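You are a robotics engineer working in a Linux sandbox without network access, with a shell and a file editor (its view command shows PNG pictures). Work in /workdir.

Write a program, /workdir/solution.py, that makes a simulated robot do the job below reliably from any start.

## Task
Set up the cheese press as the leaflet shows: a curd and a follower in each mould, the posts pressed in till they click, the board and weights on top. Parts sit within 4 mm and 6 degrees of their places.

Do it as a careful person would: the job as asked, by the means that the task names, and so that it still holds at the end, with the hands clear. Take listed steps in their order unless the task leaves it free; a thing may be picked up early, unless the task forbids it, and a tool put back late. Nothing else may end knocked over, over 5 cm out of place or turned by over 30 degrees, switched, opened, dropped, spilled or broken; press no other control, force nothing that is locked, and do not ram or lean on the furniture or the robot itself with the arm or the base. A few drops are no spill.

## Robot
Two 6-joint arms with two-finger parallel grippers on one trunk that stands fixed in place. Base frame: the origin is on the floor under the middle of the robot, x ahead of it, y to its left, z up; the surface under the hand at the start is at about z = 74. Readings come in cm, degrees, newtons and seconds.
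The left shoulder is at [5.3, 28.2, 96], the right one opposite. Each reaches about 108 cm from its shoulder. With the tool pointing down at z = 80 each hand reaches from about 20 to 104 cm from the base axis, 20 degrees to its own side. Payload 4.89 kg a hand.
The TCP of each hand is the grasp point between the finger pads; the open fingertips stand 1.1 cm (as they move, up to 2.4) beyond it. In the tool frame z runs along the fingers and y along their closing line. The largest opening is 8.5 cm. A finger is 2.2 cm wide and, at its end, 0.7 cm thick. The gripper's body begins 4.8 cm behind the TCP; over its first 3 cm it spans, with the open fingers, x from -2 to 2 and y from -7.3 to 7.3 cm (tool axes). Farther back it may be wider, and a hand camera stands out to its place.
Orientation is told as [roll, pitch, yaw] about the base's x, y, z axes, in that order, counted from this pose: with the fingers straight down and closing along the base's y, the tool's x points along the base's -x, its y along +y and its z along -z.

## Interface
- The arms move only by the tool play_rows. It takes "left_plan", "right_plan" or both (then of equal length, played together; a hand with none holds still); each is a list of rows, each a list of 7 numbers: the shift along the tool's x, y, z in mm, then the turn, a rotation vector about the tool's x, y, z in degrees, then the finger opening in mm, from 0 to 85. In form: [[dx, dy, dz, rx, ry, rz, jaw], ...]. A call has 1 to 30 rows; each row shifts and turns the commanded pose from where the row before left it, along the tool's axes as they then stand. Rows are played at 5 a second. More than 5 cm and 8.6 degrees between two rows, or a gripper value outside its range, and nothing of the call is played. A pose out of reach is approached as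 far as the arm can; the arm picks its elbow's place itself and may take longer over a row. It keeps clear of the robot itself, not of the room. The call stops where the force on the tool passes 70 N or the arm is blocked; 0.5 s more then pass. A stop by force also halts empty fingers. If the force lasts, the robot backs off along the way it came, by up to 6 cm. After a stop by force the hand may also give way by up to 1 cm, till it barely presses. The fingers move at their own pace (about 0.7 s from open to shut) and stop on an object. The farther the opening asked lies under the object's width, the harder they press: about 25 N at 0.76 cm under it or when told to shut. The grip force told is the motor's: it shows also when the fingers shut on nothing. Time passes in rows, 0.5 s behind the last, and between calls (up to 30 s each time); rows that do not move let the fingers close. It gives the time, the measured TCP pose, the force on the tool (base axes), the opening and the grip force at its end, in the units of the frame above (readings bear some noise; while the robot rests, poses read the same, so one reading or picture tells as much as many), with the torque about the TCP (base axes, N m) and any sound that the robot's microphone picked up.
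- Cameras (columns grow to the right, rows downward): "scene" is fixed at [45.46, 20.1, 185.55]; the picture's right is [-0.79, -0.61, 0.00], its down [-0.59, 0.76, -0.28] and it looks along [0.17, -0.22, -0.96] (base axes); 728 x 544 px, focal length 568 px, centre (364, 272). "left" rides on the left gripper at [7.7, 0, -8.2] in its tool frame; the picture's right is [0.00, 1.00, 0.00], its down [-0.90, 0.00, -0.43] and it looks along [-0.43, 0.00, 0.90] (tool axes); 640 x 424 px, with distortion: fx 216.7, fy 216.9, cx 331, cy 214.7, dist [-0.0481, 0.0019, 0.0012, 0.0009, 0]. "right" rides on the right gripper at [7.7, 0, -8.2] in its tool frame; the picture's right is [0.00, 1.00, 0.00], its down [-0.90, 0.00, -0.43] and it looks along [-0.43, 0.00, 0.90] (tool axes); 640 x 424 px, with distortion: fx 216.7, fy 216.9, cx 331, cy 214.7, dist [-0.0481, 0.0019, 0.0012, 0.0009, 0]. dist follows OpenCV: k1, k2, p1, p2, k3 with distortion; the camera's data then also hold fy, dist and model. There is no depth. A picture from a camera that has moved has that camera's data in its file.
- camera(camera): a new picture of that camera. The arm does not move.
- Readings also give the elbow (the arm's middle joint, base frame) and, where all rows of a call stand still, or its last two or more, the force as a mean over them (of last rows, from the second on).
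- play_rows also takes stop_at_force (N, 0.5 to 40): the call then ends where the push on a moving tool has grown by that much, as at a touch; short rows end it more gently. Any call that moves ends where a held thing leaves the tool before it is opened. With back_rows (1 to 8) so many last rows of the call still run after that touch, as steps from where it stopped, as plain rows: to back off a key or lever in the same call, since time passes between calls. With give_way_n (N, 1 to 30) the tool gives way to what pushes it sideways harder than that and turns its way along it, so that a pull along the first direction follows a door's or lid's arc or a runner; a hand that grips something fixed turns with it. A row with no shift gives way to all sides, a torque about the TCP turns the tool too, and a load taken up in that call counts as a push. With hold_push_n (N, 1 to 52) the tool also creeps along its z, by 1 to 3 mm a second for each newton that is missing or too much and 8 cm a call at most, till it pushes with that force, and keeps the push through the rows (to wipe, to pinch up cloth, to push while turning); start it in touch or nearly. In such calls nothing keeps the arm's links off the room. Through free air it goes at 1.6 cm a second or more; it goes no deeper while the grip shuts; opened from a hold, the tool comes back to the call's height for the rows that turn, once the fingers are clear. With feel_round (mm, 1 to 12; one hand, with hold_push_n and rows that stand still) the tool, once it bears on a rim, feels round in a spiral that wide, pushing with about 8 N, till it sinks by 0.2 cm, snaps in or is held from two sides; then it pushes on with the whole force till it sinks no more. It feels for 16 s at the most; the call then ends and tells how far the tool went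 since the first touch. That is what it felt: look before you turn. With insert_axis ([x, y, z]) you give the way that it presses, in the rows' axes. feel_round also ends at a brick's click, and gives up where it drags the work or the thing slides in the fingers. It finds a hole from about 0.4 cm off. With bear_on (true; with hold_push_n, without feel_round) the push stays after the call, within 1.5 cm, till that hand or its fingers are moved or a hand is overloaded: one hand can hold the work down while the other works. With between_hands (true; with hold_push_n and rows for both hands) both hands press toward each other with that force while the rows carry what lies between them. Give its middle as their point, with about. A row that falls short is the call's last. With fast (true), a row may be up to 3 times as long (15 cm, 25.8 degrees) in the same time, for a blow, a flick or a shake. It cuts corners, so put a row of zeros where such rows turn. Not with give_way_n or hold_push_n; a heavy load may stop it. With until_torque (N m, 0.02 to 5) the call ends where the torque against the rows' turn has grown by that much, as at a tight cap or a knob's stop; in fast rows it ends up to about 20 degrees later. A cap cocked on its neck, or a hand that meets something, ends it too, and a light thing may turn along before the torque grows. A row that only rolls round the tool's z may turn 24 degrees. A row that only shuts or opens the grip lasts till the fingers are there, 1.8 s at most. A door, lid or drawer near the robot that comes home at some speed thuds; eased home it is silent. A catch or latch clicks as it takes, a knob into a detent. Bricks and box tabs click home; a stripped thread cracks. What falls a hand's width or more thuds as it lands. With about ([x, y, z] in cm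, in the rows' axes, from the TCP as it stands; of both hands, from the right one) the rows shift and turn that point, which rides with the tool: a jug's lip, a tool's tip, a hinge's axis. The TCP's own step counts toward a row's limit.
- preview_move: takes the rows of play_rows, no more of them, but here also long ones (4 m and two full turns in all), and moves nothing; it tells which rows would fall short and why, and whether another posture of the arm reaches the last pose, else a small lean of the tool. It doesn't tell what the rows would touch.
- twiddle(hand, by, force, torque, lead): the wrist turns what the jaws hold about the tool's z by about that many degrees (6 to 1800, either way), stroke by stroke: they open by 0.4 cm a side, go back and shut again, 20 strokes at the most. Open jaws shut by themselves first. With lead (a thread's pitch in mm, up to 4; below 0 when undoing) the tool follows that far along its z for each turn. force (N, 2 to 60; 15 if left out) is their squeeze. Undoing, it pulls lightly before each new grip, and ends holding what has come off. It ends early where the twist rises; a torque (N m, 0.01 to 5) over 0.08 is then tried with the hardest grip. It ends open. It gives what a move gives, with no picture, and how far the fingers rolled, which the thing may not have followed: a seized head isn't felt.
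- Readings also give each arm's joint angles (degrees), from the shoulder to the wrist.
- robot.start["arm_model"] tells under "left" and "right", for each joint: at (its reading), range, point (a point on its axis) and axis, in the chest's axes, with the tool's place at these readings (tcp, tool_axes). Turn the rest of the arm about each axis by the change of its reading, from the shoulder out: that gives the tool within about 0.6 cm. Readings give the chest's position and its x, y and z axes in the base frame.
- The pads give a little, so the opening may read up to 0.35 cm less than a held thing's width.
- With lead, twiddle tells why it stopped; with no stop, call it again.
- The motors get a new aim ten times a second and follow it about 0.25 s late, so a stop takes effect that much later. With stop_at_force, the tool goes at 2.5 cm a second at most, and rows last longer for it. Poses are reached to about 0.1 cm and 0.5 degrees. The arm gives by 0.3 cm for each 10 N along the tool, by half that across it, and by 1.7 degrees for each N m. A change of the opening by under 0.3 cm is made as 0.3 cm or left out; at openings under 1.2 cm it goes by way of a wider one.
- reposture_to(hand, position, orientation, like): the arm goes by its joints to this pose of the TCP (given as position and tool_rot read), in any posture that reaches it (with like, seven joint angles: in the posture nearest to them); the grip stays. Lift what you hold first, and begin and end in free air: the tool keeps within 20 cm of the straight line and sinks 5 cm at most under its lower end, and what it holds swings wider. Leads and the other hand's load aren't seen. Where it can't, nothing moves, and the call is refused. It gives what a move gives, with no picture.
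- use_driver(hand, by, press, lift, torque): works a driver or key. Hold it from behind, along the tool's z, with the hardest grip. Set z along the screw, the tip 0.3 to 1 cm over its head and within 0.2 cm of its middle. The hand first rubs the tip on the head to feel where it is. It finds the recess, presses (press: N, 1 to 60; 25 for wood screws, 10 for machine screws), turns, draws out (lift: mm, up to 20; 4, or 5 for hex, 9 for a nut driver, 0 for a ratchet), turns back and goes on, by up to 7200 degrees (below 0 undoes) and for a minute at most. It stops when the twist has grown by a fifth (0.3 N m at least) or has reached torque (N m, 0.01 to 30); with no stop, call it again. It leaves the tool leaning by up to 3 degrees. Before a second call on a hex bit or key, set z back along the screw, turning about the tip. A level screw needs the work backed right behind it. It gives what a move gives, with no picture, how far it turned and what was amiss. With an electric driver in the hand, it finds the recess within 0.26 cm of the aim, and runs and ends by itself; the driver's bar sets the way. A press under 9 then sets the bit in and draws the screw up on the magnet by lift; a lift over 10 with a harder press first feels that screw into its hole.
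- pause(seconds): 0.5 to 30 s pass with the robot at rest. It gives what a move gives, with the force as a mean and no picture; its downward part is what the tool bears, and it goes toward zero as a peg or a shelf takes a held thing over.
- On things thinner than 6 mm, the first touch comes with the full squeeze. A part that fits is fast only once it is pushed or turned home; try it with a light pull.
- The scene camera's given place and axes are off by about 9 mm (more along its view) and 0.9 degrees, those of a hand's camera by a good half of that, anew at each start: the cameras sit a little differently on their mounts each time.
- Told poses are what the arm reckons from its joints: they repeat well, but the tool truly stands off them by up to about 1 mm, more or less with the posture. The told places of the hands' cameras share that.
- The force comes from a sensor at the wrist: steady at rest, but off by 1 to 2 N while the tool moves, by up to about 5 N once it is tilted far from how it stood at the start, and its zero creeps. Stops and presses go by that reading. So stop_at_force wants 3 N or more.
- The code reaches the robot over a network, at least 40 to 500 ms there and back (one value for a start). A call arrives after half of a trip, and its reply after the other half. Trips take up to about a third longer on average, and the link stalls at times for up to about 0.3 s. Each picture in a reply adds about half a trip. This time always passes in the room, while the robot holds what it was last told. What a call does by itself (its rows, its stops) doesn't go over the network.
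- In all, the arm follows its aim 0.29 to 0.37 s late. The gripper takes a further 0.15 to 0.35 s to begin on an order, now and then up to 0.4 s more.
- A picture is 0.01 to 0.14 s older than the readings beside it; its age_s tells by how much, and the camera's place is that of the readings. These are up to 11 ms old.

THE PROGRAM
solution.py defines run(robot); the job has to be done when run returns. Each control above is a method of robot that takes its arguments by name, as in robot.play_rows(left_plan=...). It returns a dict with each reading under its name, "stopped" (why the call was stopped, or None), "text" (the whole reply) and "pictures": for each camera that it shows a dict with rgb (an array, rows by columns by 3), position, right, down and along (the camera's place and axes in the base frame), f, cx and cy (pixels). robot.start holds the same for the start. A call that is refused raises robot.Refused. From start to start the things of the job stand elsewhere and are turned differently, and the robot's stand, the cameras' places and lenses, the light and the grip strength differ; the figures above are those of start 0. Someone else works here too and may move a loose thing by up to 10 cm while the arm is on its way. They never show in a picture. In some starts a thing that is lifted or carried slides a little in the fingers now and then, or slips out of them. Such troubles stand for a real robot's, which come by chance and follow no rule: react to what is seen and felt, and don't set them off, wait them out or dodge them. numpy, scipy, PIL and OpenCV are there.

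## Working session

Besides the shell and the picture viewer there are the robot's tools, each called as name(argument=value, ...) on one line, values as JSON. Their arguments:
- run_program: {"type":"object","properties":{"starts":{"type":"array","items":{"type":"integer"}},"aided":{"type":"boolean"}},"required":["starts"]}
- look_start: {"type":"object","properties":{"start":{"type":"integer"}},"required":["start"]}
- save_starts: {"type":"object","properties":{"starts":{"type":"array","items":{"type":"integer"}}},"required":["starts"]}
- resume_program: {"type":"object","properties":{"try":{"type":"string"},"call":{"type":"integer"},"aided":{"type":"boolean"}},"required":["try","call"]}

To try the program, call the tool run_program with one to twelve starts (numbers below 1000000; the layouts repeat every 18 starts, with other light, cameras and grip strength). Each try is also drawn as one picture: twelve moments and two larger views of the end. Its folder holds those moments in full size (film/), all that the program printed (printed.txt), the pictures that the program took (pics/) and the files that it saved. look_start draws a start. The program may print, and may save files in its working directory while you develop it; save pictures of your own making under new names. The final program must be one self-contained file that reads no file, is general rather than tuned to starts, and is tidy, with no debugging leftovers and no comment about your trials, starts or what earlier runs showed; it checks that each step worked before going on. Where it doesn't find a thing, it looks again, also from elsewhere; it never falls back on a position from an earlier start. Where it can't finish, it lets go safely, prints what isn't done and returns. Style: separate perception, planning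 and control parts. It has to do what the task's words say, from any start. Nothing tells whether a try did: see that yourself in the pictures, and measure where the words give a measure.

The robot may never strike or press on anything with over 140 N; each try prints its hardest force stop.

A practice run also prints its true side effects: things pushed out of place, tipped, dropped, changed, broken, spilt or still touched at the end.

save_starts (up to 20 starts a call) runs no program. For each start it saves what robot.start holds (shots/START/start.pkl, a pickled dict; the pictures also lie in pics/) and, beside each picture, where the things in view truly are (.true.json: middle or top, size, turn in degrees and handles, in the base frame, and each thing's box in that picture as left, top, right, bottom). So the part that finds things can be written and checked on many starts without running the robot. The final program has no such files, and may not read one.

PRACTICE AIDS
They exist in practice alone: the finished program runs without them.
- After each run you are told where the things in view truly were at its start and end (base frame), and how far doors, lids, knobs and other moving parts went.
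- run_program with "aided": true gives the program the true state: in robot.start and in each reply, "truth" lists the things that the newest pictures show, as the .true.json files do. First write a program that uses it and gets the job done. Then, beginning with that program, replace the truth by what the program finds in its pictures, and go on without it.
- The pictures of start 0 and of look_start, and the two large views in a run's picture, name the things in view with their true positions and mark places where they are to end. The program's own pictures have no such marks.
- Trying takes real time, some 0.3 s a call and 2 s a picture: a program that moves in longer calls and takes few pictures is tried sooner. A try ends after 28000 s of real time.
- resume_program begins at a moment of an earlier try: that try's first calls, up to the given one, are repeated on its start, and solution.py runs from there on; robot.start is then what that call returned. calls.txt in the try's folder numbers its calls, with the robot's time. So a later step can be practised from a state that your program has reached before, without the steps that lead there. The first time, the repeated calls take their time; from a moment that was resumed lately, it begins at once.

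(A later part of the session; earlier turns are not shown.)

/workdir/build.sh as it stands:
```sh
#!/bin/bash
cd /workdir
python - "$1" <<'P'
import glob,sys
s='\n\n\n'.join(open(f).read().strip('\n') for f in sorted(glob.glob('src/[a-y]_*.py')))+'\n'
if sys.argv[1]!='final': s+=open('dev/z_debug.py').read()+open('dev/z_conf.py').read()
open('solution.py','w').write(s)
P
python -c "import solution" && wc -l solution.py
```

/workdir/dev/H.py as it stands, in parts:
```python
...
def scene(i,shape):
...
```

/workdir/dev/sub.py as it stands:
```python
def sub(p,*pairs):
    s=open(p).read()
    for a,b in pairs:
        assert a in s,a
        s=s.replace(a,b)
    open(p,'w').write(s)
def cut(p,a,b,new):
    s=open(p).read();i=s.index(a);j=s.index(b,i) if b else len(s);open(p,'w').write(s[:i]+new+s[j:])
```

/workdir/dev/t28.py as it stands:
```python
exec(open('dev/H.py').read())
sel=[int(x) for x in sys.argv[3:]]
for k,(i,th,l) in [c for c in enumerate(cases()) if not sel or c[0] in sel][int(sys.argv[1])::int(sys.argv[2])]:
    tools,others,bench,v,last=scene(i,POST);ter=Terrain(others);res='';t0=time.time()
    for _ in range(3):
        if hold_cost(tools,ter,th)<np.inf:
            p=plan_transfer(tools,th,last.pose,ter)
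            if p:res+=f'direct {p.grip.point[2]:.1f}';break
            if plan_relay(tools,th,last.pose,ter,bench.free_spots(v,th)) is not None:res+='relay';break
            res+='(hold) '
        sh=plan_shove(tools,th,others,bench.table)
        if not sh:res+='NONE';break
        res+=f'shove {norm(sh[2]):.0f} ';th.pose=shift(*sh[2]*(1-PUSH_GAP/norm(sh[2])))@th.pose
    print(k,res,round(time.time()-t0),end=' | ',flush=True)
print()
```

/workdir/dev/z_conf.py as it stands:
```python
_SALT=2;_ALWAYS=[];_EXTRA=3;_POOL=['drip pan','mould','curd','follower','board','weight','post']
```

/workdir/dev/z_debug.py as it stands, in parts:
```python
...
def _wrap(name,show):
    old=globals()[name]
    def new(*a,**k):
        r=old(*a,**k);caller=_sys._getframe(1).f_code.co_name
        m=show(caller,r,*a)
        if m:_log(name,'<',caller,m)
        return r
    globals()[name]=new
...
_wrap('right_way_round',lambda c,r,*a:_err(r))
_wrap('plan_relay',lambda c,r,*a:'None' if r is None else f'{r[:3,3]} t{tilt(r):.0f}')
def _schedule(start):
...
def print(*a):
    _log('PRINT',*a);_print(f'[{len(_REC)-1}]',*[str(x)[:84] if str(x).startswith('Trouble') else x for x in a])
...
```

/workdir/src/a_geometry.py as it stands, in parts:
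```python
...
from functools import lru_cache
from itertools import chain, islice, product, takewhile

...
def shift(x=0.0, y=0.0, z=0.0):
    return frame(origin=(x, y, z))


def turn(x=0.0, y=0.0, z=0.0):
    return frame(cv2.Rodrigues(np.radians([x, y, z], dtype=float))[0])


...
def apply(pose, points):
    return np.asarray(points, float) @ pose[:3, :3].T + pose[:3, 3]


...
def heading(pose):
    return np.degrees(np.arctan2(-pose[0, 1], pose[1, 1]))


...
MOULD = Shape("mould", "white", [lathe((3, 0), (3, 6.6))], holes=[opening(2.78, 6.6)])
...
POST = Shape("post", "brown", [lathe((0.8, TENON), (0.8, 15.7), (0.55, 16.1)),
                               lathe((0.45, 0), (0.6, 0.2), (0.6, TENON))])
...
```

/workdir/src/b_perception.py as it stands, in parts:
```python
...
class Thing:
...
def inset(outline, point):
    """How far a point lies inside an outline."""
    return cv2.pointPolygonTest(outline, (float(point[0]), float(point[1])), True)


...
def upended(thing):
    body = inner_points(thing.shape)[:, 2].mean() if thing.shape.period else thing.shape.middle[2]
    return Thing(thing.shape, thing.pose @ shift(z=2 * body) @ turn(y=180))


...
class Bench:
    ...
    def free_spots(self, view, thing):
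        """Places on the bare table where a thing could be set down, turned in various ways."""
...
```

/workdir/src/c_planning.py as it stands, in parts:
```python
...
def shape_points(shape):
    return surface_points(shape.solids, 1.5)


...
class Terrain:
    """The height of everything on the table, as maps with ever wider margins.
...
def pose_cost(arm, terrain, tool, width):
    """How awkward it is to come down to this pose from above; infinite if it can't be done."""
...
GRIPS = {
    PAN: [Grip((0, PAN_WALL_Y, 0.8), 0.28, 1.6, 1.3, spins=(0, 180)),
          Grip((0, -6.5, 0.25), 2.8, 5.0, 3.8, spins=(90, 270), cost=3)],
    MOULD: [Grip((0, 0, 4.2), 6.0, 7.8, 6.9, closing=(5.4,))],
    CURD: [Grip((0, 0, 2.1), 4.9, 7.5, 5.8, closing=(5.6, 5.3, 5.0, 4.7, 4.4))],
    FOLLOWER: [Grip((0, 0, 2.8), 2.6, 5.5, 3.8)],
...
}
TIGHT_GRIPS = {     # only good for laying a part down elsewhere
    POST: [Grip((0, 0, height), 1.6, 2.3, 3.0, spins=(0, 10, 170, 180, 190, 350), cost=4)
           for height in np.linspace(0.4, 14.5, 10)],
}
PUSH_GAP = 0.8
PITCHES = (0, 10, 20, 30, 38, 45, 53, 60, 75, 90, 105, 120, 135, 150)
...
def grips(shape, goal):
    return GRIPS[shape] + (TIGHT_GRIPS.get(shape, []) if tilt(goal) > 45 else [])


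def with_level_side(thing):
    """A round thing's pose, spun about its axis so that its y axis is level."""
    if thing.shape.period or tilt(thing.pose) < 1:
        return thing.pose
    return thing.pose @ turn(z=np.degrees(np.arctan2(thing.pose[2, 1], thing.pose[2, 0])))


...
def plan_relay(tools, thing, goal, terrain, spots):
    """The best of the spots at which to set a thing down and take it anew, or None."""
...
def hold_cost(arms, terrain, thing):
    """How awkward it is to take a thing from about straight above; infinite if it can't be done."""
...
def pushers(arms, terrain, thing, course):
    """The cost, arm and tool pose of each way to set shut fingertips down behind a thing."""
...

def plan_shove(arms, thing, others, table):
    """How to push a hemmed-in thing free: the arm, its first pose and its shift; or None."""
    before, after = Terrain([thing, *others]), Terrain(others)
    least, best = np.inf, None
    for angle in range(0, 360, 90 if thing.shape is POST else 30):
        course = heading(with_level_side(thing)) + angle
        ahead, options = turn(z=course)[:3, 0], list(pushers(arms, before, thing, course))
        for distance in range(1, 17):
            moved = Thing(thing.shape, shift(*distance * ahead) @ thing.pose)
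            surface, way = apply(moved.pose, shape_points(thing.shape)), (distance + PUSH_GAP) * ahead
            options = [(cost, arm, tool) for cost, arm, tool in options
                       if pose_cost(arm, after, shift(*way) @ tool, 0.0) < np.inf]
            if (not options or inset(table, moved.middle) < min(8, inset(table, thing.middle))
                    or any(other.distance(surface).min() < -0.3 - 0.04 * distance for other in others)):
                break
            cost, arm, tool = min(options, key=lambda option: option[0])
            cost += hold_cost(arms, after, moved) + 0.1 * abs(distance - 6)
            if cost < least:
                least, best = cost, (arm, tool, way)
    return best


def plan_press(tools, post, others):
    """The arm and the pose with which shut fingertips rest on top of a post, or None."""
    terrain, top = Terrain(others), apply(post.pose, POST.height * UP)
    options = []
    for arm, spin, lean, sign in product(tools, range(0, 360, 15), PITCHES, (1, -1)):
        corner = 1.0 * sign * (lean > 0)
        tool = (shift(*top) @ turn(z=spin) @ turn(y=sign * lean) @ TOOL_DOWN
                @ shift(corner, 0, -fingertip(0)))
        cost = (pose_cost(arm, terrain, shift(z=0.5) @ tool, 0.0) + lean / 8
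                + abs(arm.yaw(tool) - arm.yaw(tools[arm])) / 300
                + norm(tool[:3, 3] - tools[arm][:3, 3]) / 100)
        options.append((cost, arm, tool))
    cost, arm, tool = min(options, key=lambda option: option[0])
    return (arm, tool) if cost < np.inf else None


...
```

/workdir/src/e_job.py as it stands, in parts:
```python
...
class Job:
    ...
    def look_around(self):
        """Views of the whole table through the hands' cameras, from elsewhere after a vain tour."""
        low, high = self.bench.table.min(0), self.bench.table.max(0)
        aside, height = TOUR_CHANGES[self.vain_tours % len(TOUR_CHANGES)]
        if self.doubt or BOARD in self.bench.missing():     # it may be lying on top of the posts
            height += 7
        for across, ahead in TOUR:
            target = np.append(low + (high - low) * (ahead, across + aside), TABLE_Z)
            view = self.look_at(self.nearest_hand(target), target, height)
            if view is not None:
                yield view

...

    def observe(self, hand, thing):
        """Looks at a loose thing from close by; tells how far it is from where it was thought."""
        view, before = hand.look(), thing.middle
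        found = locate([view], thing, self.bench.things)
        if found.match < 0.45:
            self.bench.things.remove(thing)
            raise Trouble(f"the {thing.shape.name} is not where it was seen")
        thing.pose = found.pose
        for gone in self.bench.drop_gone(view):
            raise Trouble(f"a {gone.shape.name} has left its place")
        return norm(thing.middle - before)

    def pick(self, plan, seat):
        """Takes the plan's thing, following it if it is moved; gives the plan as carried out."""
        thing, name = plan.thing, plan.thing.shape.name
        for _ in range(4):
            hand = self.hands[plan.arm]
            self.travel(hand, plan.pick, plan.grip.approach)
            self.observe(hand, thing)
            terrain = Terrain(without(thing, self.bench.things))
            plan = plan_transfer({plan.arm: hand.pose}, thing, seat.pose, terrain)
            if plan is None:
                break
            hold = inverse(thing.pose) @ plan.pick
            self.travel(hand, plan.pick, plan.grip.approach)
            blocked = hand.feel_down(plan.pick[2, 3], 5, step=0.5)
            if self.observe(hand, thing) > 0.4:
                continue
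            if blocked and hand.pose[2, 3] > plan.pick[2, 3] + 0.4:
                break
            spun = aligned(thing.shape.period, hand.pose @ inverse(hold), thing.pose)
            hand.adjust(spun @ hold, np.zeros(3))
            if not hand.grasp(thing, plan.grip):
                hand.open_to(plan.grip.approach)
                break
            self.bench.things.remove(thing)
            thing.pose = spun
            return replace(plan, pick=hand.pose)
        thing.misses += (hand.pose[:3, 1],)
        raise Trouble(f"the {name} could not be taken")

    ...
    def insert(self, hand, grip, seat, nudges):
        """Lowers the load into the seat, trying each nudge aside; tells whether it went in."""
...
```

```bash
cd /workdir; python - <<'E'
import sys;sys.path.insert(0,'dev')
from sub import *
cut('src/c_planning.py','def plan_shove(','def plan_press(','''def slides(thing, ahead, others, table):
    """The thing after each cm that it can slide ahead, perhaps brushing past others."""
    for distance in range(1, 17):
        moved = Thing(thing.shape, shift(*distance * ahead) @ thing.pose)
        surface = apply(moved.pose, shape_points(thing.shape))
        if (inset(table, moved.middle) < min(8, inset(table, thing.middle))
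                or any(other.distance(surface).min() < -0.3 - distance / 25 for other in others)):
            return
        yield distance, moved


def plan_shove(arms, thing, others, table):
    """How to push a hemmed-in thing free: the arm, its first pose and its shift; or None."""
    before, after = Terrain([thing, *others]), Terrain(others)
    least, best = np.inf, None
    for angle in range(0, 360, 90 if thing.shape is POST else 30):
        course = heading(with_level_side(thing)) + angle
        ahead, options = turn(z=course)[:3, 0], list(pushers(arms, before, thing, course))
        for distance, moved in slides(thing, ahead, others, table):
            way = (distance + PUSH_GAP) * ahead
            options = [(cost, arm, tool) for cost, arm, tool in options
                       if pose_cost(arm, after, shift(*way) @ tool, 0.0) < np.inf]
            if not options:
                break
            cost, arm, tool = min(options, key=lambda option: option[0])
            cost += hold_cost(arms, after, moved) + 0.1 * abs(distance - 6)
            if cost < least:
                least, best = cost, (arm, tool, way)
    return best


''')
sub('src/a_geometry.py',(', product, takewhile',', product'))
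sub('src/e_job.py',("Views of the whole table through the hands' cameras, from elsewhere after a vain tour.","Views of the whole table by the hands' cameras, from elsewhere after a vain tour."))
sub('dev/z_debug.py',("_wrap('plan_relay'","_wrap('plan_shove',lambda c,r,*a:'None' if r is None else f'{r[0].side} {r[1][:3,3]} {r[2]}')\n_wrap('plan_relay'"))
E
echo "_SALT=2;_ALWAYS=['post','post','post','mould'];_EXTRA=0;_POOL=['drip pan','mould','curd','follower','board','weight','post']" > dev/z_conf.py; ./build.sh; awk 'length>100{print FILENAME": "FNR}' src/*.py; python dev/t28.py 0 1 14 18 25
```

```text
2183 solution.py
14 NONE 4 | 18 shove 14 direct 12.8 9 | 25 relay 10 | 
```

run_program(starts=[17,16,4,5,6,15], aided=true)

```text
start 17: the program ran to its end; ended at 1143 s after 560 calls; force stops 0; side effects: none; picture: runs/021_start17/film.png
truly, at the start (base frame, cm): cheese press base middle [71.2, -10.2, 75.8], turned -85.0 degrees; drip pan middle [77.6, -49.0, 75.0], turned 128.0 degrees; cheese mould middle [63.1, -30.1, 77.3], turned -102.0 degrees; curd round middle [51.2, -4.8, 76.0], turned -81.0 degrees; follower middle [51.4, -46.5, 76.9], turned -42.0 degrees; cheese mould middle [60.5, -44.6, 77.3], turned -85.0 degrees; curd round middle [48.3, -36.2, 76.8], turned 5.0 degrees; follower middle [57.2, -57.4, 76.9], turned 103.0 degrees; pressing board middle [63.5, 17.0, 76.4], turned -90.0 degrees; iron weight middle [70.8, 35.2, 75.3], turned 119.0 degrees; iron weight middle [51.0, 20.7, 75.3], turned 99.0 degrees; iron weight middle [54.0, -15.7, 75.3], turned 139.0 degrees; press post middle [75.8, 26.3, 83.1], turned -89.0 degrees; press post middle [75.9, 21.3, 83.1], turned -89.0 degrees; press post middle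 [76.0, 16.3, 83.1], turned -89.0 degrees; press post middle [76.1, 11.3, 83.1], turned -89.0 degrees
truly, at the end (base frame, cm): cheese press base middle [71.3, -10.2, 75.8], turned -85.0 degrees; drip pan middle [69.0, -10.5, 78.0], turned -85.0 degrees; cheese mould middle [71.7, -14.0, 80.7], turned -91.0 degrees; follower middle [71.7, -14.0, 84.7], turned -42.0 degrees; cheese mould middle [70.9, -6.6, 80.7], turned -30.0 degrees; follower middle [70.9, -6.5, 84.7], turned 117.0 degrees; pressing board middle [71.3, -10.2, 90.0], turned -85.0 degrees; iron weight middle [71.8, -16.3, 90.3], turned 110.0 degrees; iron weight middle [70.8, -4.2, 90.3], turned 29.0 degrees; iron weight middle [71.4, -10.3, 90.3], turned 139.0 degrees; press post middle [75.0, -0.1, 83.6], turned -134.0 degrees; press post middle [66.0, -0.8, 83.6], turned -101.0 degrees; press post middle [67.6, -20.4, 83.6], turned -100.0 degrees; press post middle [76.6, -19.6, 83.6], turned -139.0 degrees
{'post': [None, 0.68, 0.42, None, 0.84], 'mould': [0.14]}
[62] Trouble: a move was TEST DROP row 1/14.
[176] Trouble: the follower is not where it was seen.
[273] Trouble: a move was TEST DROP row 14/21.
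[313] Trouble: a move was TEST DROP row 10/25.
[399] Trouble: a move was TEST DROP row 20/24.
[560] The cheese press is set up.
calls 561 pics 159 cpu 178 snaps 4

start 16: the program ran to its end; ended at 1292 s after 580 calls; force stops 0; side effects: none; picture: runs/021_start16/film.png
truly, at the start (base frame, cm): cheese press base middle [75.0, 4.4, 75.8], turned -92.0 degrees; drip pan middle [86.0, -19.7, 75.0], turned 0.0 degrees; cheese mould middle [63.6, -39.8, 77.3], turned 13.0 degrees; curd round middle [60.2, 7.3, 76.0], turned -169.0 degrees; follower middle [75.6, -46.3, 76.9], turned 83.0 degrees; cheese mould middle [62.2, -30.6, 77.3], turned -79.0 degrees; curd round middle [81.3, -32.1, 76.0], turned 69.0 degrees; follower middle [72.4, -14.2, 76.9], turned -30.0 degrees; pressing board middle [74.0, 31.9, 76.4], turned -92.0 degrees; iron weight middle [63.9, 50.8, 75.3], turned -83.0 degrees; iron weight middle [60.6, 39.2, 75.3], turned -27.0 degrees; iron weight middle [60.2, 18.4, 75.3], turned 58.0 degrees; press post middle [87.4, 35.8, 83.1], turned -91.0 degrees; press post middle [87.3, 30.8, 83.1], turned -91.0 degrees; press post middle [87.2, 25.8, 83.1], turned -91.0 degrees; press post middle [87.1, 20.8, 83.1], turned -91.0 degrees
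truly, at the end (base frame, cm): cheese press base middle [75.0, 4.4, 75.8], turned -91.0 degrees; drip pan middle [72.7, 4.5, 78.0], turned -91.0 degrees; cheese mould middle [75.2, 8.3, 80.7], turned -51.0 degrees; follower middle [74.9, 0.8, 84.7], turned 84.0 degrees; cheese mould middle [74.9, 0.7, 80.7], turned -50.0 degrees; follower middle [75.1, 8.4, 84.7], turned -22.0 degrees; pressing board middle [75.0, 4.4, 90.0], turned -91.0 degrees; iron weight middle [74.8, -1.6, 90.3], turned -86.0 degrees; iron weight middle [75.1, 10.5, 90.3], turned -88.0 degrees; iron weight middle [74.9, 4.4, 90.3], turned 41.0 degrees; press post middle [79.7, 14.1, 83.6], turned 2.0 degrees; press post middle [79.2, -5.5, 83.6], turned 175.0 degrees; press post middle [70.2, -5.3, 83.6], turned -82.0 degrees; press post middle [70.7, 14.3, 83.6], turned -166.0 degrees
{'post': [0.13, 0.27, 0.51], 'mould': [0.54]}
[64] Trouble: a move was TEST DROP row 12/24.
[230] Trouble: a move was TEST DROP row 2/19.
[264] Trouble: a move was TEST DROP row 5/20.
[304] Trouble: a move was TEST DROP row 9/19.
[343] Trouble: a post was hemmed in and had to be pushed free.
[580] The cheese press is set up.
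calls 581 pics 170 cpu 333 snaps 4

start 4: the program ran to its end; ended at 1253 s after 611 calls; force stops 0; side effects: none; picture: runs/021_start4/film.png
truly, at the start (base frame, cm): cheese press base middle [65.3, 2.2, 75.8], turned -176.0 degrees; drip pan middle [89.1, -36.4, 75.0], turned 4.0 degrees; cheese mould middle [87.9, -1.4, 77.3], turned 97.0 degrees; curd round middle [76.8, -13.8, 76.0], turned 25.0 degrees; follower middle [67.9, -35.8, 76.9], turned -172.0 degrees; cheese mould middle [77.0, -50.1, 77.3], turned -169.0 degrees; curd round middle [70.1, -24.4, 76.0], turned 178.0 degrees; follower middle [57.7, -37.0, 76.9], turned -27.0 degrees; pressing board middle [68.5, 27.0, 76.4], turned -90.0 degrees; iron weight middle [56.3, 38.6, 75.3], turned -109.0 degrees; iron weight middle [53.7, 20.7, 75.3], turned -136.0 degrees; iron weight middle [83.3, 8.4, 75.3], turned 85.0 degrees; press post middle [80.7, 32.6, 83.1], turned -75.0 degrees; press post middle [82.0, 27.8, 83.1], turned -75.0 degrees; press post middle [83.3, 22.9, 83.1], turned -75.0 degrees; press post middle [84.6, 18.1, 83.1], turned -75.0 degrees
truly, at the end (base frame, cm): cheese press base middle [65.3, 2.2, 75.8], turned -176.0 degrees; drip pan middle [65.2, 4.5, 78.0], turned -176.0 degrees; cheese mould middle [61.5, 2.0, 80.7], turned 85.0 degrees; follower middle [69.1, 2.5, 84.7], turned -170.0 degrees; cheese mould middle [69.0, 2.4, 80.7], turned 78.0 degrees; follower middle [61.5, 2.1, 84.7], turned -23.0 degrees; pressing board middle [65.4, 2.3, 90.0], turned -177.0 degrees; iron weight middle [71.4, 2.6, 90.3], turned -108.0 degrees; iron weight middle [65.3, 2.2, 90.3], turned -137.0 degrees; iron weight middle [59.3, 1.9,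 90.3], turned -123.0 degrees; press post middle [75.4, -1.6, 83.6], turned -55.0 degrees; press post middle [74.8, 7.4, 83.6], turned 25.0 degrees; press post middle [55.2, 6.1, 83.6], turned -72.0 degrees; press post middle [55.8, -2.9, 83.6], turned -61.0 degrees
{'post': [None, 0.29, 0.55, 0.45], 'mould': [0.72]}
[63] Trouble: a move was TEST DROP row 18/25.
[98] Trouble: a mould was hemmed in and had to be pushed free.
[311] Trouble: a move was TEST DROP row 5/20.
[350] Trouble: a move was TEST DROP row 9/18.
[410] Trouble: a move was TEST DROP row 10/24.
[611] The cheese press is set up.
calls 612 pics 175 cpu 156 snaps 4

start 5: the program ran to its end; ended at 1388 s after 706 calls; force stops 0; side effects: none; picture: runs/021_start5/film.png
truly, at the start (base frame, cm): cheese press base middle [73.3, 7.5, 75.8], turned 171.0 degrees; drip pan middle [94.4, -28.6, 75.0], turned 38.0 degrees; cheese mould middle [54.4, 3.9, 77.3], turned -56.0 degrees; curd round middle [51.1, -12.1, 76.5], turned -10.0 degrees; follower middle [81.6, -11.6, 76.9], turned 55.0 degrees; cheese mould middle [67.4, -26.7, 77.3], turned 66.0 degrees; curd round middle [67.9, -9.6, 76.0], turned -39.0 degrees; follower middle [68.1, -50.0, 76.9], turned 65.0 degrees; pressing board middle [68.9, 34.7, 76.4], turned -93.0 degrees; iron weight middle [93.5, 40.1, 75.3], turned -163.0 degrees; iron weight middle [52.7, 14.2, 75.3], turned -26.0 degrees; iron weight middle [57.0, 25.4, 75.3], turned 92.0 degrees; press post middle [81.4, 43.8, 83.1], turned -92.0 degrees; press post middle [81.2, 38.8, 83.1], turned -92.0 degrees; press post middle [81.1, 33.8, 83.1], turned -92.0 degrees; press post middle [80.9, 28.9, 83.1], turned -92.0 degrees
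truly, at the end (base frame, cm): cheese press base middle [75.9, 1.4, 75.8], turned -179.0 degrees; drip pan middle [75.9, 3.8, 78.0], turned -179.0 degrees; cheese mould middle [72.1, 1.4, 80.7], turned -171.0 degrees; follower middle [79.8, 1.4, 84.7], turned 52.0 degrees; cheese mould middle [79.7, 1.5, 80.7], turned 84.0 degrees; follower middle [72.0, 1.3, 84.7], turned 73.0 degrees; pressing board middle [75.9, 1.5, 90.0], turned -179.0 degrees; iron weight middle [69.8, 1.4, 90.3], turned -167.0 degrees; iron weight middle [75.8, 1.5, 90.3], turned -29.0 degrees; iron weight middle [81.9, 1.6, 90.3], turned 91.0 degrees; press post middle [85.8, -2.9, 83.6], turned 66.0 degrees; press post middle [66.0, 5.8, 83.6], turned -130.0 degrees; press post middle [66.2, -3.2, 83.6], turned -143.0 degrees; press post middle [85.6, 6.1, 83.6], turned -149.0 degrees
{'post': [None, 0.78, None, 0.77, None, 0.73], 'mould': [None, 0.38]}
[13] Trouble: the views of the base do not agree.
[99] Trouble: a move was TEST DROP row 5/14.
[279] Trouble: a move was TEST DROP row 22/29.
[344] Trouble: a move was TEST DROP row 18/24.
[413] Trouble: a move was TEST DROP row 17/24.
[446] Trouble: the post is not where it was seen.
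[480] Trouble: the post is not where it was seen.
[706] The cheese press is set up.
calls 707 pics 195 cpu 193 snaps 4

start 6: the program ran to its end; ended at 1378 s after 644 calls; force stops 0; side effects: none; picture: runs/021_start6/film.png
truly, at the start (base frame, cm): cheese press base middle [81.2, 3.9, 75.8], turned -96.0 degrees; drip pan middle [98.6, -21.2, 75.0], turned -82.0 degrees; cheese mould middle [95.4, -5.2, 77.3], turned 92.0 degrees; curd round middle [68.0, -28.2, 76.0], turned 165.0 degrees; follower middle [81.2, -39.4, 76.9], turned 165.0 degrees; cheese mould middle [85.6, -24.7, 77.3], turned 65.0 degrees; curd round middle [71.8, -36.7, 76.0], turned 84.0 degrees; follower middle [90.9, -36.7, 76.9], turned -175.0 degrees; pressing board middle [79.6, 41.4, 76.4], turned -90.0 degrees; iron weight middle [65.2, 28.2, 75.3], turned -4.0 degrees; iron weight middle [64.9, 0.2, 75.3], turned -21.0 degrees; iron weight middle [66.0, 18.9, 75.3], turned 151.0 degrees; press post middle [93.2, 42.9, 83.1], turned -86.0 degrees; press post middle [93.5, 37.9, 83.1], turned -86.0 degrees; press post middle [93.9, 32.9, 83.1], turned -86.0 degrees; press post middle [94.2, 28.0, 83.1], turned -86.0 degrees
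truly, at the end (base frame, cm): cheese press base middle [81.2, 3.9, 75.8], turned -96.0 degrees; drip pan middle [78.9, 4.1, 78.0], turned -96.0 degrees; cheese mould middle [80.9, 0.1, 80.7], turned 129.0 degrees; follower middle [80.9, 0.0, 84.7], turned 164.0 degrees; cheese mould middle [81.6, 7.7, 80.7], turned 159.0 degrees; follower middle [81.6, 7.8, 84.7], turned -170.0 degrees; pressing board middle [81.3, 3.9, 90.0], turned -96.0 degrees; iron weight middle [80.7, -2.1, 90.3], turned -14.0 degrees; iron weight middle [81.3, 4.0, 90.3], turned -31.0 degrees; iron weight middle [81.9, 10.0, 90.3], turned 90.0 degrees; press post middle [86.7, 13.1, 83.6], turned -67.0 degrees; press post middle [77.7, 14.1, 83.6], turned 147.0 degrees; press post middle [75.7, -5.4, 83.6], turned -101.0 degrees; press post middle [84.6, -6.4, 83.6], turned -156.0 degrees
{'post': [None, 0.31, None, 0.54, 0.76], 'mould': [0.24]}
[62] Trouble: a move was TEST DROP row 4/18.
[167] Trouble: a move was stopped in row 8 (right hand): the held thing left the tool; the
[297] Trouble: a move was TEST DROP row 8/28.
[388] Trouble: a move was TEST DROP row 13/25.
[429] Trouble: a move was TEST DROP row 18/24.
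[507] Trouble: the post is not where it was seen.
[644] The cheese press is set up.
calls 645 pics 189 cpu 272 snaps 4

start 15: the program ran to its end; ended at 2105 s after 1144 calls; force stops 0; side effects: none; picture: runs/021_start15/film.png
truly, at the start (base frame, cm): cheese press base middle [83.6, 4.1, 75.8], turned 3.0 degrees; drip pan middle [84.8, -26.6, 75.0], turned 177.0 degrees; cheese mould middle [67.5, -42.2, 77.3], turned 10.0 degrees; curd round middle [67.1, -9.9, 76.8], turned -140.0 degrees; follower middle [83.5, -39.2, 76.9], turned -120.0 degrees; cheese mould middle [98.7, -11.1, 77.3], turned -35.0 degrees; curd round middle [67.1, -33.6, 76.0], turned -67.0 degrees; follower middle [83.0, -8.9, 76.9], turned -143.0 degrees; pressing board middle [78.2, 27.7, 76.4], turned -94.0 degrees; iron weight middle [63.7, -0.5, 75.3], turned -134.0 degrees; iron weight middle [95.8, 46.5, 75.3], turned 8.0 degrees; iron weight middle [59.4, 9.0, 75.3], turned 142.0 degrees; press post middle [93.3, 31.3, 83.1], turned -95.0 degrees; press post middle [92.8, 26.4, 83.1], turned -95.0 degrees; press post middle [92.4, 21.4, 83.1], turned -95.0 degrees; press post middle [91.9, 16.4, 83.1], turned -95.0 degrees
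truly, at the end (base frame, cm): cheese press base middle [83.7, 4.0, 75.8], turned 3.0 degrees; drip pan middle [83.9, 1.8, 78.0], turned 3.0 degrees; cheese mould middle [87.7, 4.3, 80.7], turned -53.0 degrees; curd round middle [67.1, -9.9, 76.8], turned -140.0 degrees; follower middle [83.5, -39.2, 76.9], turned -120.0 degrees; cheese mould middle [98.9, -11.1, 77.3], turned -38.0 degrees; curd round middle [67.1, -33.6, 76.0], turned -67.0 degrees; follower middle [83.0, -8.9, 76.9], turned -143.0 degrees; pressing board middle [78.2, 27.7, 76.4], turned -94.0 degrees; iron weight middle [63.7, -0.5, 75.3], turned -134.0 degrees; iron weight middle [95.8, 46.5, 75.3], turned 8.0 degrees; iron weight middle [59.4, 9.0, 75.3], turned 142.0 degrees; press post middle [93.3, 31.3, 83.1], turned -95.0 degrees; press post middle [92.8, 26.4, 83.1], turned -95.0 degrees; press post middle [92.4, 21.4, 83.1], turned -95.0 degrees; press post middle [91.9, 16.4, 83.1], turned -95.0 degrees
{'post': [None, 0.77, 0.13, None, 0.3], 'mould': [0.75]}
[64] Trouble: a move was TEST DROP row 18/24.
[200] Trouble: the mould does not go into its place.
[334] Trouble: the mould does not go into its place.
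[468] Trouble: the mould does not go into its place.
[602] Trouble: the mould does not go into its place.
[736] Trouble: the mould does not go into its place.
[870] Trouble: the mould does not go into its place.
[1006] Trouble: the mould does not go into its place.
[1142] Trouble: the mould does not go into its place.
[1142] Stopped: a step failed too often.
[1144] Not done: mould, mould, curd, curd, follower, follower, post, post, post, post, board, weight, weight, weight.
calls 1145 pics 193 cpu 224 snaps 0
```

```bash
cd /workdir; ./lq 021_start15 64 122 "best_of" | cut -c1-150
```

```text
[64] r put/travel 3 [86.05,1.53,88.26] [0.1,-19.7,18.5] F [0.2,-0.1,0.6] w 5.36 0.1 STOP TEST DROP row 18/24
[64] PRINT Trouble: a move was TEST DROP row 18/24.
[65] r rise/move_to 6 [86.02,1.51,93.27] [0.1,-19.7,18.5] F [0.4,0.3,0.6] w 5.36 0.1 
[85] right_way_round < find_stray mould m0.94 at [87.57 4.3 80.85] t174.7 ERR [0.07 0.1 -0.15] tilt 174
[85] find_stray < add_stray mould m0.94 at [87.57 4.3 80.85] t174.7 ERR [0.07 0.1 -0.15] tilt 174
[91] right_way_round < study mould m0.96 at [87.56 4.34 80.87] t174.7 ERR [0.06 0.14 -0.13] tilt 174
[93] plan_relay < choose None
[93] plan_shove < shove None
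[93] choose right cost 5.4 lean 20 20 yaw 14 19 grip 6.0
[94] r pick/travel/open_to 2 [32.05,-62.97,106.17] [0.0,0.0,0.2] F [0.9,0.2,-0.1] w 7.84 0.1 
[95] r pick/travel 23 [98.63,-11.46,85.52] [-0.2,-19.8,13.7] F [1.0,0.1,0.3] w 7.84 0.1 
[96] observe mould m0.98 at [98.78 -11.14 77.3] t0.0 ERR [0.08 -0.04 0.] tilt 0
[96] pick right cost 5.4 lean 20 20 yaw 14 19 grip 6.0
[97] r pick/travel 3 [98.5,-11.23,85.79] [0.0,-20.2,14.0] F [1.0,-1.2,0.8] w 7.84 0.1 
[98] r pick/feel_down/feel_along 11 [98.49,-11.23,80.36] [0.0,-20.1,13.9] F [1.5,-0.7,1.1] w 7.84 0.0 
[99] observe mould m0.88 at [98.76 -11.13 77.3] t0.0 ERR [0.06 -0.03 0.] tilt 0
[100] r adjust/move_to 2 [98.49,-11.23,80.34] [0.0,-20.1,13.9] F [1.4,-0.6,1.2] w 7.84 0.1 
[101] r pick/grasp/open_to 2 [98.49,-11.23,80.36] [0.0,-20.1,13.9] F [1.6,-0.9,0.7] w 5.89 21.7 
[102] r rise/move_to 7 [98.41,-11.19,82.38] [0.0,-20.1,13.9] F [0.6,0.1,-0.5] w 5.89 20.9 
[103] r put/travel 14 [87.36,4.19,93.3] [-0.3,-20.0,18.6] F [0.8,-0.2,0.0] w 5.89 21.2 
[104] held mould m0.71 at [87.59 4.27 90.23] t0.5 ERR [-0.01 -0.03 0.03] tilt 0 shift [0.05 -0.01 -0.03] rot [0.09 0.27 0.]
[105] r adjust/move_to 2 [87.26,4.14,93.27] [-0.1,-20.5,18.5] F [1.1,-0.5,-0.2] w 5.89 21.3 
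[106] r line_up/feel_down/feel_along 15 [87.27,4.12,90.82] [0.0,-20.6,18.6] F [1.4,-0.7,0.3] w 5.89 21.2 STOP
[107] r rise/move_to 4 [87.29,4.14,91.85] [0.0,-20.6,18.6] F [0.5,-0.5,-0.2] w 5.89 20.9 
[108] r sink_to/feel_down/feel_along 28 [87.31,4.15,90.38] [0.0,-20.6,18.6] F [0.6,-0.4,1.2] w 5.89 21.4 STOP
[109] r sink_to/feel_down/feel_along 24 [87.33,4.15,90.37] [0.0,-20.7,18.6] F [1.0,-0.7,1.8] w 5.89 21.1 STOP
[110] r rise/move_to 4 [87.25,4.18,91.82] [0.0,-20.6,18.6] F [0.3,0.1,-0.4] w 5.89 21.0 
[111] held mould m0.77 at [87.55 4.3 88.79] t0.1 ERR [0.05 -0. -0.01] tilt 0 shift [-0.01 0. -0.02] rot [0.03 0.23 0.]
[112] r adjust/move_to 2 [87.27,4.02,91.8] [0.0,-20.6,18.6] F [0.5,0.0,0.1] w 5.89 20.2 
[113] r line_up/feel_down/feel_along 12 [87.29,4.05,90.34] [0.0,-20.8,18.6] F [0.8,-0.2,1.8] w 5.89 20.3 STOP
[114] r rise/move_to 4 [87.25,4.04,91.34] [0.0,-20.6,18.6] F [0.5,-0.3,-1.0] w 5.89 20.6 
[115] r sink_to/feel_down/feel_along 27 [87.29,4.07,90.35] [0.0,-20.7,18.6] F [1.3,-0.4,1.2] w 5.89 21.1 STOP
[116] r sink_to/feel_down/feel_along 24 [87.26,4.08,90.34] [-0.2,-20.8,18.7] F [1.6,-0.5,1.0] w 5.89 20.5 STOP
[117] r rise/move_to 4 [87.28,4.04,91.33] [0.3,-20.6,18.5] F [1.4,0.0,-0.6] w 5.89 20.4 
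[118] held mould m0.78 at [87.56 4.19 88.29] t0.3 ERR [0.06 -0.01 -0.01] tilt 1 shift [0. 0.01 -0.01] rot [-0.02 0.11 0.]
[119] r adjust/move_to 2 [87.28,4.05,91.33] [0.3,-20.6,18.5] F [1.3,0.1,-0.6] w 5.89 20.8 
[120] r line_up/feel_down/feel_along 12 [87.29,4.03,90.32] [0.3,-20.7,18.5] F [0.5,0.1,1.8] w 5.89 21.2 STOP
[121] r rise/move_to 4 [87.33,4.02,91.3] [0.3,-20.6,18.5] F [0.9,-0.2,-0.4] w 5.89 20.3 
[122] r insert/move_to 2 [87.45,4.02,91.3] [0.3,-20.6,18.5] F [0.9,0.0,-0.7] w 5.89 20.9 
```

```bash
cd /workdir; ./lq 021_start5 430 520 "best_of\|open_to" | cut -c1-140; echo; ./lq 021_start6 490 535 "best_of\|open_to" | cut -c1-140
```

```text
[433] right_way_round < find_stray post m0.92 at [57.19 0. 76.34] t101.4 ERR [-0.01 0. 0.04] tilt 101
[433] find_stray < add_stray post m0.92 at [57.19 0. 76.34] t101.4 ERR [-0.01 0. 0.04] tilt 101
[439] right_way_round < study post m0.92 at [57.2 -0.08 76.38] t101.1 ERR [-0. -0.08 0.08] tilt 101
[439] choose right cost 3.5 lean 41 60 yaw 14 -44 grip 1.6
[442] r pick/travel 19 [50.43,-1.95,83.91] [0.2,-40.9,13.7] F [-0.3,1.5,2.1] w 3.39 0.1 
[443] observe post m0.93 at [57.14 0.01 76.38] t101.1 ERR [-0.06 0.01 0.08] tilt 101
[443] pick right cost 3.4 lean 41 60 yaw 14 -44 grip 1.6
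[444] r pick/travel 3 [50.35,-1.67,84.03] [-0.4,-41.0,14.6] F [-0.7,1.3,1.7] w 3.39 0.0 
[445] r pick/feel_down/feel_along 15 [50.31,-1.7,76.7] [-0.4,-41.0,14.6] F [-0.3,1.5,2.0] w 3.39 0.1 
[446] observe post m0.35 at [57.24 0.05 76.38] t101.1 ERR [0.04 0.05 0.08] tilt 101
[446] PRINT Trouble: the post is not where it was seen.
[447] r rise/move_to 6 [50.34,-1.67,81.74] [-0.4,-40.9,14.6] F [-0.9,1.4,1.2] w 3.39 0.0 
[467] right_way_round < find_stray post m0.92 at [57.19 0. 76.35] t101.2 ERR [-0.01 0. 0.05] tilt 101
[467] find_stray < add_stray post m0.92 at [57.19 0. 76.35] t101.2 ERR [-0.01 0. 0.05] tilt 101
[473] right_way_round < study post m0.93 at [57.23 -0.07 76.37] t101.4 ERR [0.03 -0.07 0.07] tilt 101
[473] choose right cost 3.5 lean 41 60 yaw 14 -44 grip 1.6
[476] r pick/travel 19 [50.64,-1.83,84.12] [-0.3,-41.3,14.0] F [-0.5,0.4,1.1] w 3.45 0.0 
[477] observe post m0.91 at [57.2 0. 76.37] t101.4 ERR [-0. 0. 0.07] tilt 101
[477] pick right cost 3.4 lean 41 60 yaw 14 -44 grip 1.6
[478] r pick/travel 2 [50.37,-1.72,83.98] [-0.2,-41.8,14.4] F [-0.1,1.7,1.7] w 3.45 0.1 
[479] r pick/feel_down/feel_along 15 [50.32,-1.71,76.76] [-0.2,-41.8,14.4] F [0.2,0.7,1.5] w 3.45 0.1 
[480] observe post m0.33 at [57.29 0.09 76.37] t101.4 ERR [0.09 0.09 0.07] tilt 101
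[480] PRINT Trouble: the post is not where it was seen.
[481] r rise/move_to 6 [50.38,-1.72,81.68] [-0.2,-41.8,14.4] F [-0.2,1.3,2.2] w 3.45 0.2 
[501] right_way_round < find_stray post m0.95 at [57.2 0.02 76.36] t101.0 ERR [-0. 0.02 0.06] tilt 101
[501] find_stray < add_stray post m0.95 at [57.2 0.02 76.36] t101.0 ERR [-0. 0.02 0.06] tilt 101
[507] right_way_round < study post m0.92 at [57.24 -0.05 76.41] t100.7 ERR [0.04 -0.05 0.11] tilt 101
[507] choose right cost 3.5 lean 41 60 yaw 14 -44 grip 1.6
[510] r pick/travel 19 [50.3,-1.76,83.97] [-0.2,-40.6,14.4] F [-0.1,1.4,2.7] w 3.45 0.0 
[511] observe post m0.91 at [57.08 -0.01 76.41] t100.7 ERR [-0.12 -0.01 0.11] tilt 101
[511] pick right cost 3.4 lean 41 60 yaw 14 -44 grip 1.6
[512] r pick/travel 3 [50.19,-1.68,83.98] [-0.2,-40.6,14.4] F [-0.6,1.0,2.5] w 3.45 0.0 
[513] r pick/feel_down/feel_along 15 [50.3,-1.64,76.76] [-0.2,-40.6,14.4] F [-0.6,2.0,2.5] w 3.45 0.2 
[514] observe post m0.45 at [57.23 0.03 76.41] t100.7 ERR [0.03 0.03 0.11] tilt 101
[515] r adjust/move_to 2 [50.31,-1.64,76.78] [-0.2,-40.6,14.4] F [-0.7,2.2,2.2] w 3.45 0.1 
[517] r rise/move_to 7 [50.35,-1.66,78.78] [0.4,-40.5,14.0] F [-0.2,2.3,1.6] w 1.59 43.0 
[518] r put/travel 23 [67.24,-4.34,96.52] [0.5,60.0,-44.1] F [0.6,-2.3,2.8] w 1.57 42.8 
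[519] held post m0.69 at [66.01 -3.15 89.63] t0.3 ERR [0.11 -0.05 -0.07] tilt 1 shift [-0.03 0.03 -0.04] rot [0.19 -0.19 0.]
[520] r adjust/move_to 2 [67.31,-4.19,96.53] [0.6,60.0,-44.1] F [0.0,-2.9,2.9] w 1.57 43.1 

[490] r adjust/move_to 2 [76.05,13.32,96.79] [-0.1,-52.2,23.8] F [1.5,-1.3,-2.2] w 1.55 42.8 
[491] r line_up/feel_down/feel_along 9 [76.02,13.34,92.73] [-0.1,-52.3,23.8] F [1.2,-1.3,-1.8] w 1.55 42.8 
[492] held post m0.90 at [77.88 14.18 85.64] t0.4 ERR [-0.02 0.08 0.04] tilt 1 shift [-0.1 0. 0.1] rot [-0. -0.48 0.]
[493] r adjust/move_to 2 [75.91,13.35,92.65] [-0.1,-52.2,23.8] F [2.0,-1.3,-2.0] w 1.55 43.4 
[494] r sink_to/feel_down/feel_along 8 [75.91,13.34,92.21] [-0.1,-52.4,23.8] F [1.8,-1.4,-1.1] w 1.55 43.0 STOP
[495] r sink_to/feel_down/feel_along 7 [75.86,13.32,90.84] [-0.1,-52.4,23.8] F [2.1,-1.2,-0.2] w 1.55 42.6 STOP
[497] r check/travel 5 [75.92,13.35,96.41] [-0.1,-52.4,23.8] F [1.5,-1.2,-2.4] w 3.04 0.0 
[498] inspect post m0.96 at [77.89 14.26 83.55] t0.0 ERR [0.19 0.16 -0.15] tilt 0
[501] l press_home/travel 19 [77.86,14.23,96.55] [0.0,0.2,0.0] F [0.2,-0.3,0.2] w 0.0 34.6 
[502] l press_home/feel_down/feel_along 11 [77.9,14.22,94.14] [0.0,0.1,0.0] F [0.3,-0.3,0.5] w 0.0 34.0 STOP
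[503] l rise/move_to 4 [77.89,14.24,95.15] [0.0,0.1,0.0] F [0.4,-0.7,-0.3] w 0.0 34.5 
[503] choose left cost 1.0 lean 10 10 yaw -5 -21 grip 1.6
[504] l pick/travel 4 [77.86,14.23,96.53] [0.0,0.1,0.0] F [0.3,-0.7,0.0] w 0.0 35.0 
[506] l pick/travel 9 [93.66,32.95,96.31] [-0.2,-10.0,-5.1] F [-0.9,-0.6,1.4] w 3.4 0.1 
[507] observe post m0.14 at [94.1 32.91 83.15] t0.0 ERR [-0.5 -0.79 -0.05] tilt 8
[507] PRINT Trouble: the post is not where it was seen.
[508] l rise/move_to 6 [93.68,32.91,101.28] [-0.2,-10.0,-5.1] F [-0.7,-0.3,1.1] w 3.4 0.1 
[529] right_way_round < find_stray post m0.97 at [94.56 33.57 83.19] t8.1 ERR [-0.04 -0.13 -0.01] tilt 8
[529] find_stray < add_stray post m0.97 at [94.56 33.57 83.19] t8.1 ERR [-0.04 -0.13 -0.01] tilt 8
[535] right_way_round < study post m0.96 at [94.62 33.57 83.23] t7.8 ERR [0.02 -0.13 0.03] tilt 8
[535] choose left cost 2.0 lean 7 10 yaw 0 -21 grip 1.6
```

```bash
cd /workdir; python - <<'E'
import sys;sys.path.insert(0,'dev')
from sub import *
sub('src/c_planning.py',('''           for height in np.linspace(0.4, 14.5, 10)],
''','''           for height in np.linspace(0.4, 14.5, 10)],
    MOULD: [replace(GRIPS[MOULD][0], point=(0, 0, 1.5), cost=4)],
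'''),('TIGHT_GRIPS = {     # only good','RELAY_GRIPS = {     # only good'),('TIGHT_GRIPS.get','RELAY_GRIPS.get'))
sub('src/e_job.py',('def observe(self, hand, thing):','def observe(self, hand, thing, least_match):'),('if found.match < 0.45:\n            self.bench.things.remove','if found.match < least_match:\n            self.bench.things.remove'),
('            self.observe(hand, thing)\n','            self.observe(hand, thing, 0.45)\n'),('self.observe(hand, thing) > 0.4','self.observe(hand, thing, 0.25) > 0.4'))
exec(open('dev/H.py').read())
for i in (15,14,6,0):
    tools,others,bench,v,last=scene(i,MOULD);th=upended(Thing(MOULD,last.pose));t0=time.time()
    r=plan_relay(tools,th,last.pose,Terrain(others),bench.free_spots(v,th));print(i,r is not None and r[:3,3],time.time()-t0)
E
echo "_SALT=2;_ALWAYS=[];_EXTRA=0;_POOL=['drip pan','mould','curd','follower','board','weight','post']" > dev/z_conf.py; ./build.sh; ./lq 021_start16 335 345 | cut -c1-140;  ./lq 021_start4 90 100 | cut -c1-140
```

```text
15 [66.7 22.6 77. ] 5.688686847686768
14 [64.9 27.1 77. ] 6.008871078491211
6 [ 76.6 -21.2  77. ] 6.7698447704315186
0 [62.5 43.9 77. ] 7.791667938232422
2184 solution.py
[336] right_way_round < study post m0.77 at [76.05 28.77 76.21] t90.0 ERR [-0.05 -0.03 0.01] tilt 90
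[338] plan_relay < choose None
[338] plan_shove < shove left [107.84 32.41 76.75] [-11.52 2.54 0.]
[339] l shove/travel/open_to 2 [32.02,63.05,105.88] [0.0,-0.2,0.0] F [0.0,-0.9,-0.3] w 0.0 23.7 
[340] l shove/travel 22 [107.81,32.3,85.07] [34.8,-0.1,-102.5] F [0.1,0.0,-0.3] w 0.0 23.3 
[341] l shove/feel_down/feel_along 17 [107.8,32.32,76.82] [34.9,-0.1,-102.5] F [0.3,-0.4,0.1] w 0.0 23.7 
[342] l choose/shove/feel_along 24 [96.32,34.85,76.78] [34.9,-0.1,-102.5] F [0.6,-0.7,-0.1] w 0.0 23.6 
[343] l shove/travel 5 [96.31,34.81,83.99] [34.8,-0.1,-102.5] F [0.4,-0.3,0.0] w 0.0 24.0 
[343] PRINT Trouble: a post was hemmed in and had to be pushed free.
[344] l rise/move_to 6 [96.32,34.86,88.93] [34.8,-0.1,-102.5] F [0.7,-0.5,-0.7] w 0.0 23.8 
[91] right_way_round < study mould m0.91 at [70.55 -13.88 77.06] t89.2 ERR [0.05 -0.08 0.06] tilt 90
[93] plan_relay < choose None
[93] plan_shove < shove right [72.94 -7.56 77.03] [-2.44 -5.26 0.]
[94] r shove/travel/open_to 2 [32.04,-62.9,105.97] [-0.1,0.0,0.0] F [-0.5,0.3,0.2] w 0.0 33.3 
[95] r shove/travel 20 [72.93,-7.6,84.81] [-11.8,11.6,63.7] F [-0.5,-1.2,-0.8] w 0.0 33.8 
[96] r shove/feel_down/feel_along 16 [72.95,-7.59,77.01] [-11.8,11.6,63.7] F [-0.3,-1.0,-0.4] w 0.0 33.4 
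[97] r choose/shove/feel_along 12 [70.52,-12.84,76.97] [-11.8,11.6,63.7] F [-0.1,-0.7,-1.2] w 0.0 33.5 
[98] r shove/travel 5 [70.48,-12.84,84.71] [-11.8,11.6,63.7] F [0.2,-1.3,-1.2] w 0.0 34.1 
[98] PRINT Trouble: a mould was hemmed in and had to be pushed free.
[99] r rise/move_to 6 [70.48,-12.86,89.76] [-11.8,11.6,63.7] F [0.1,-1.0,-1.1] w 0.0 34.2 
```

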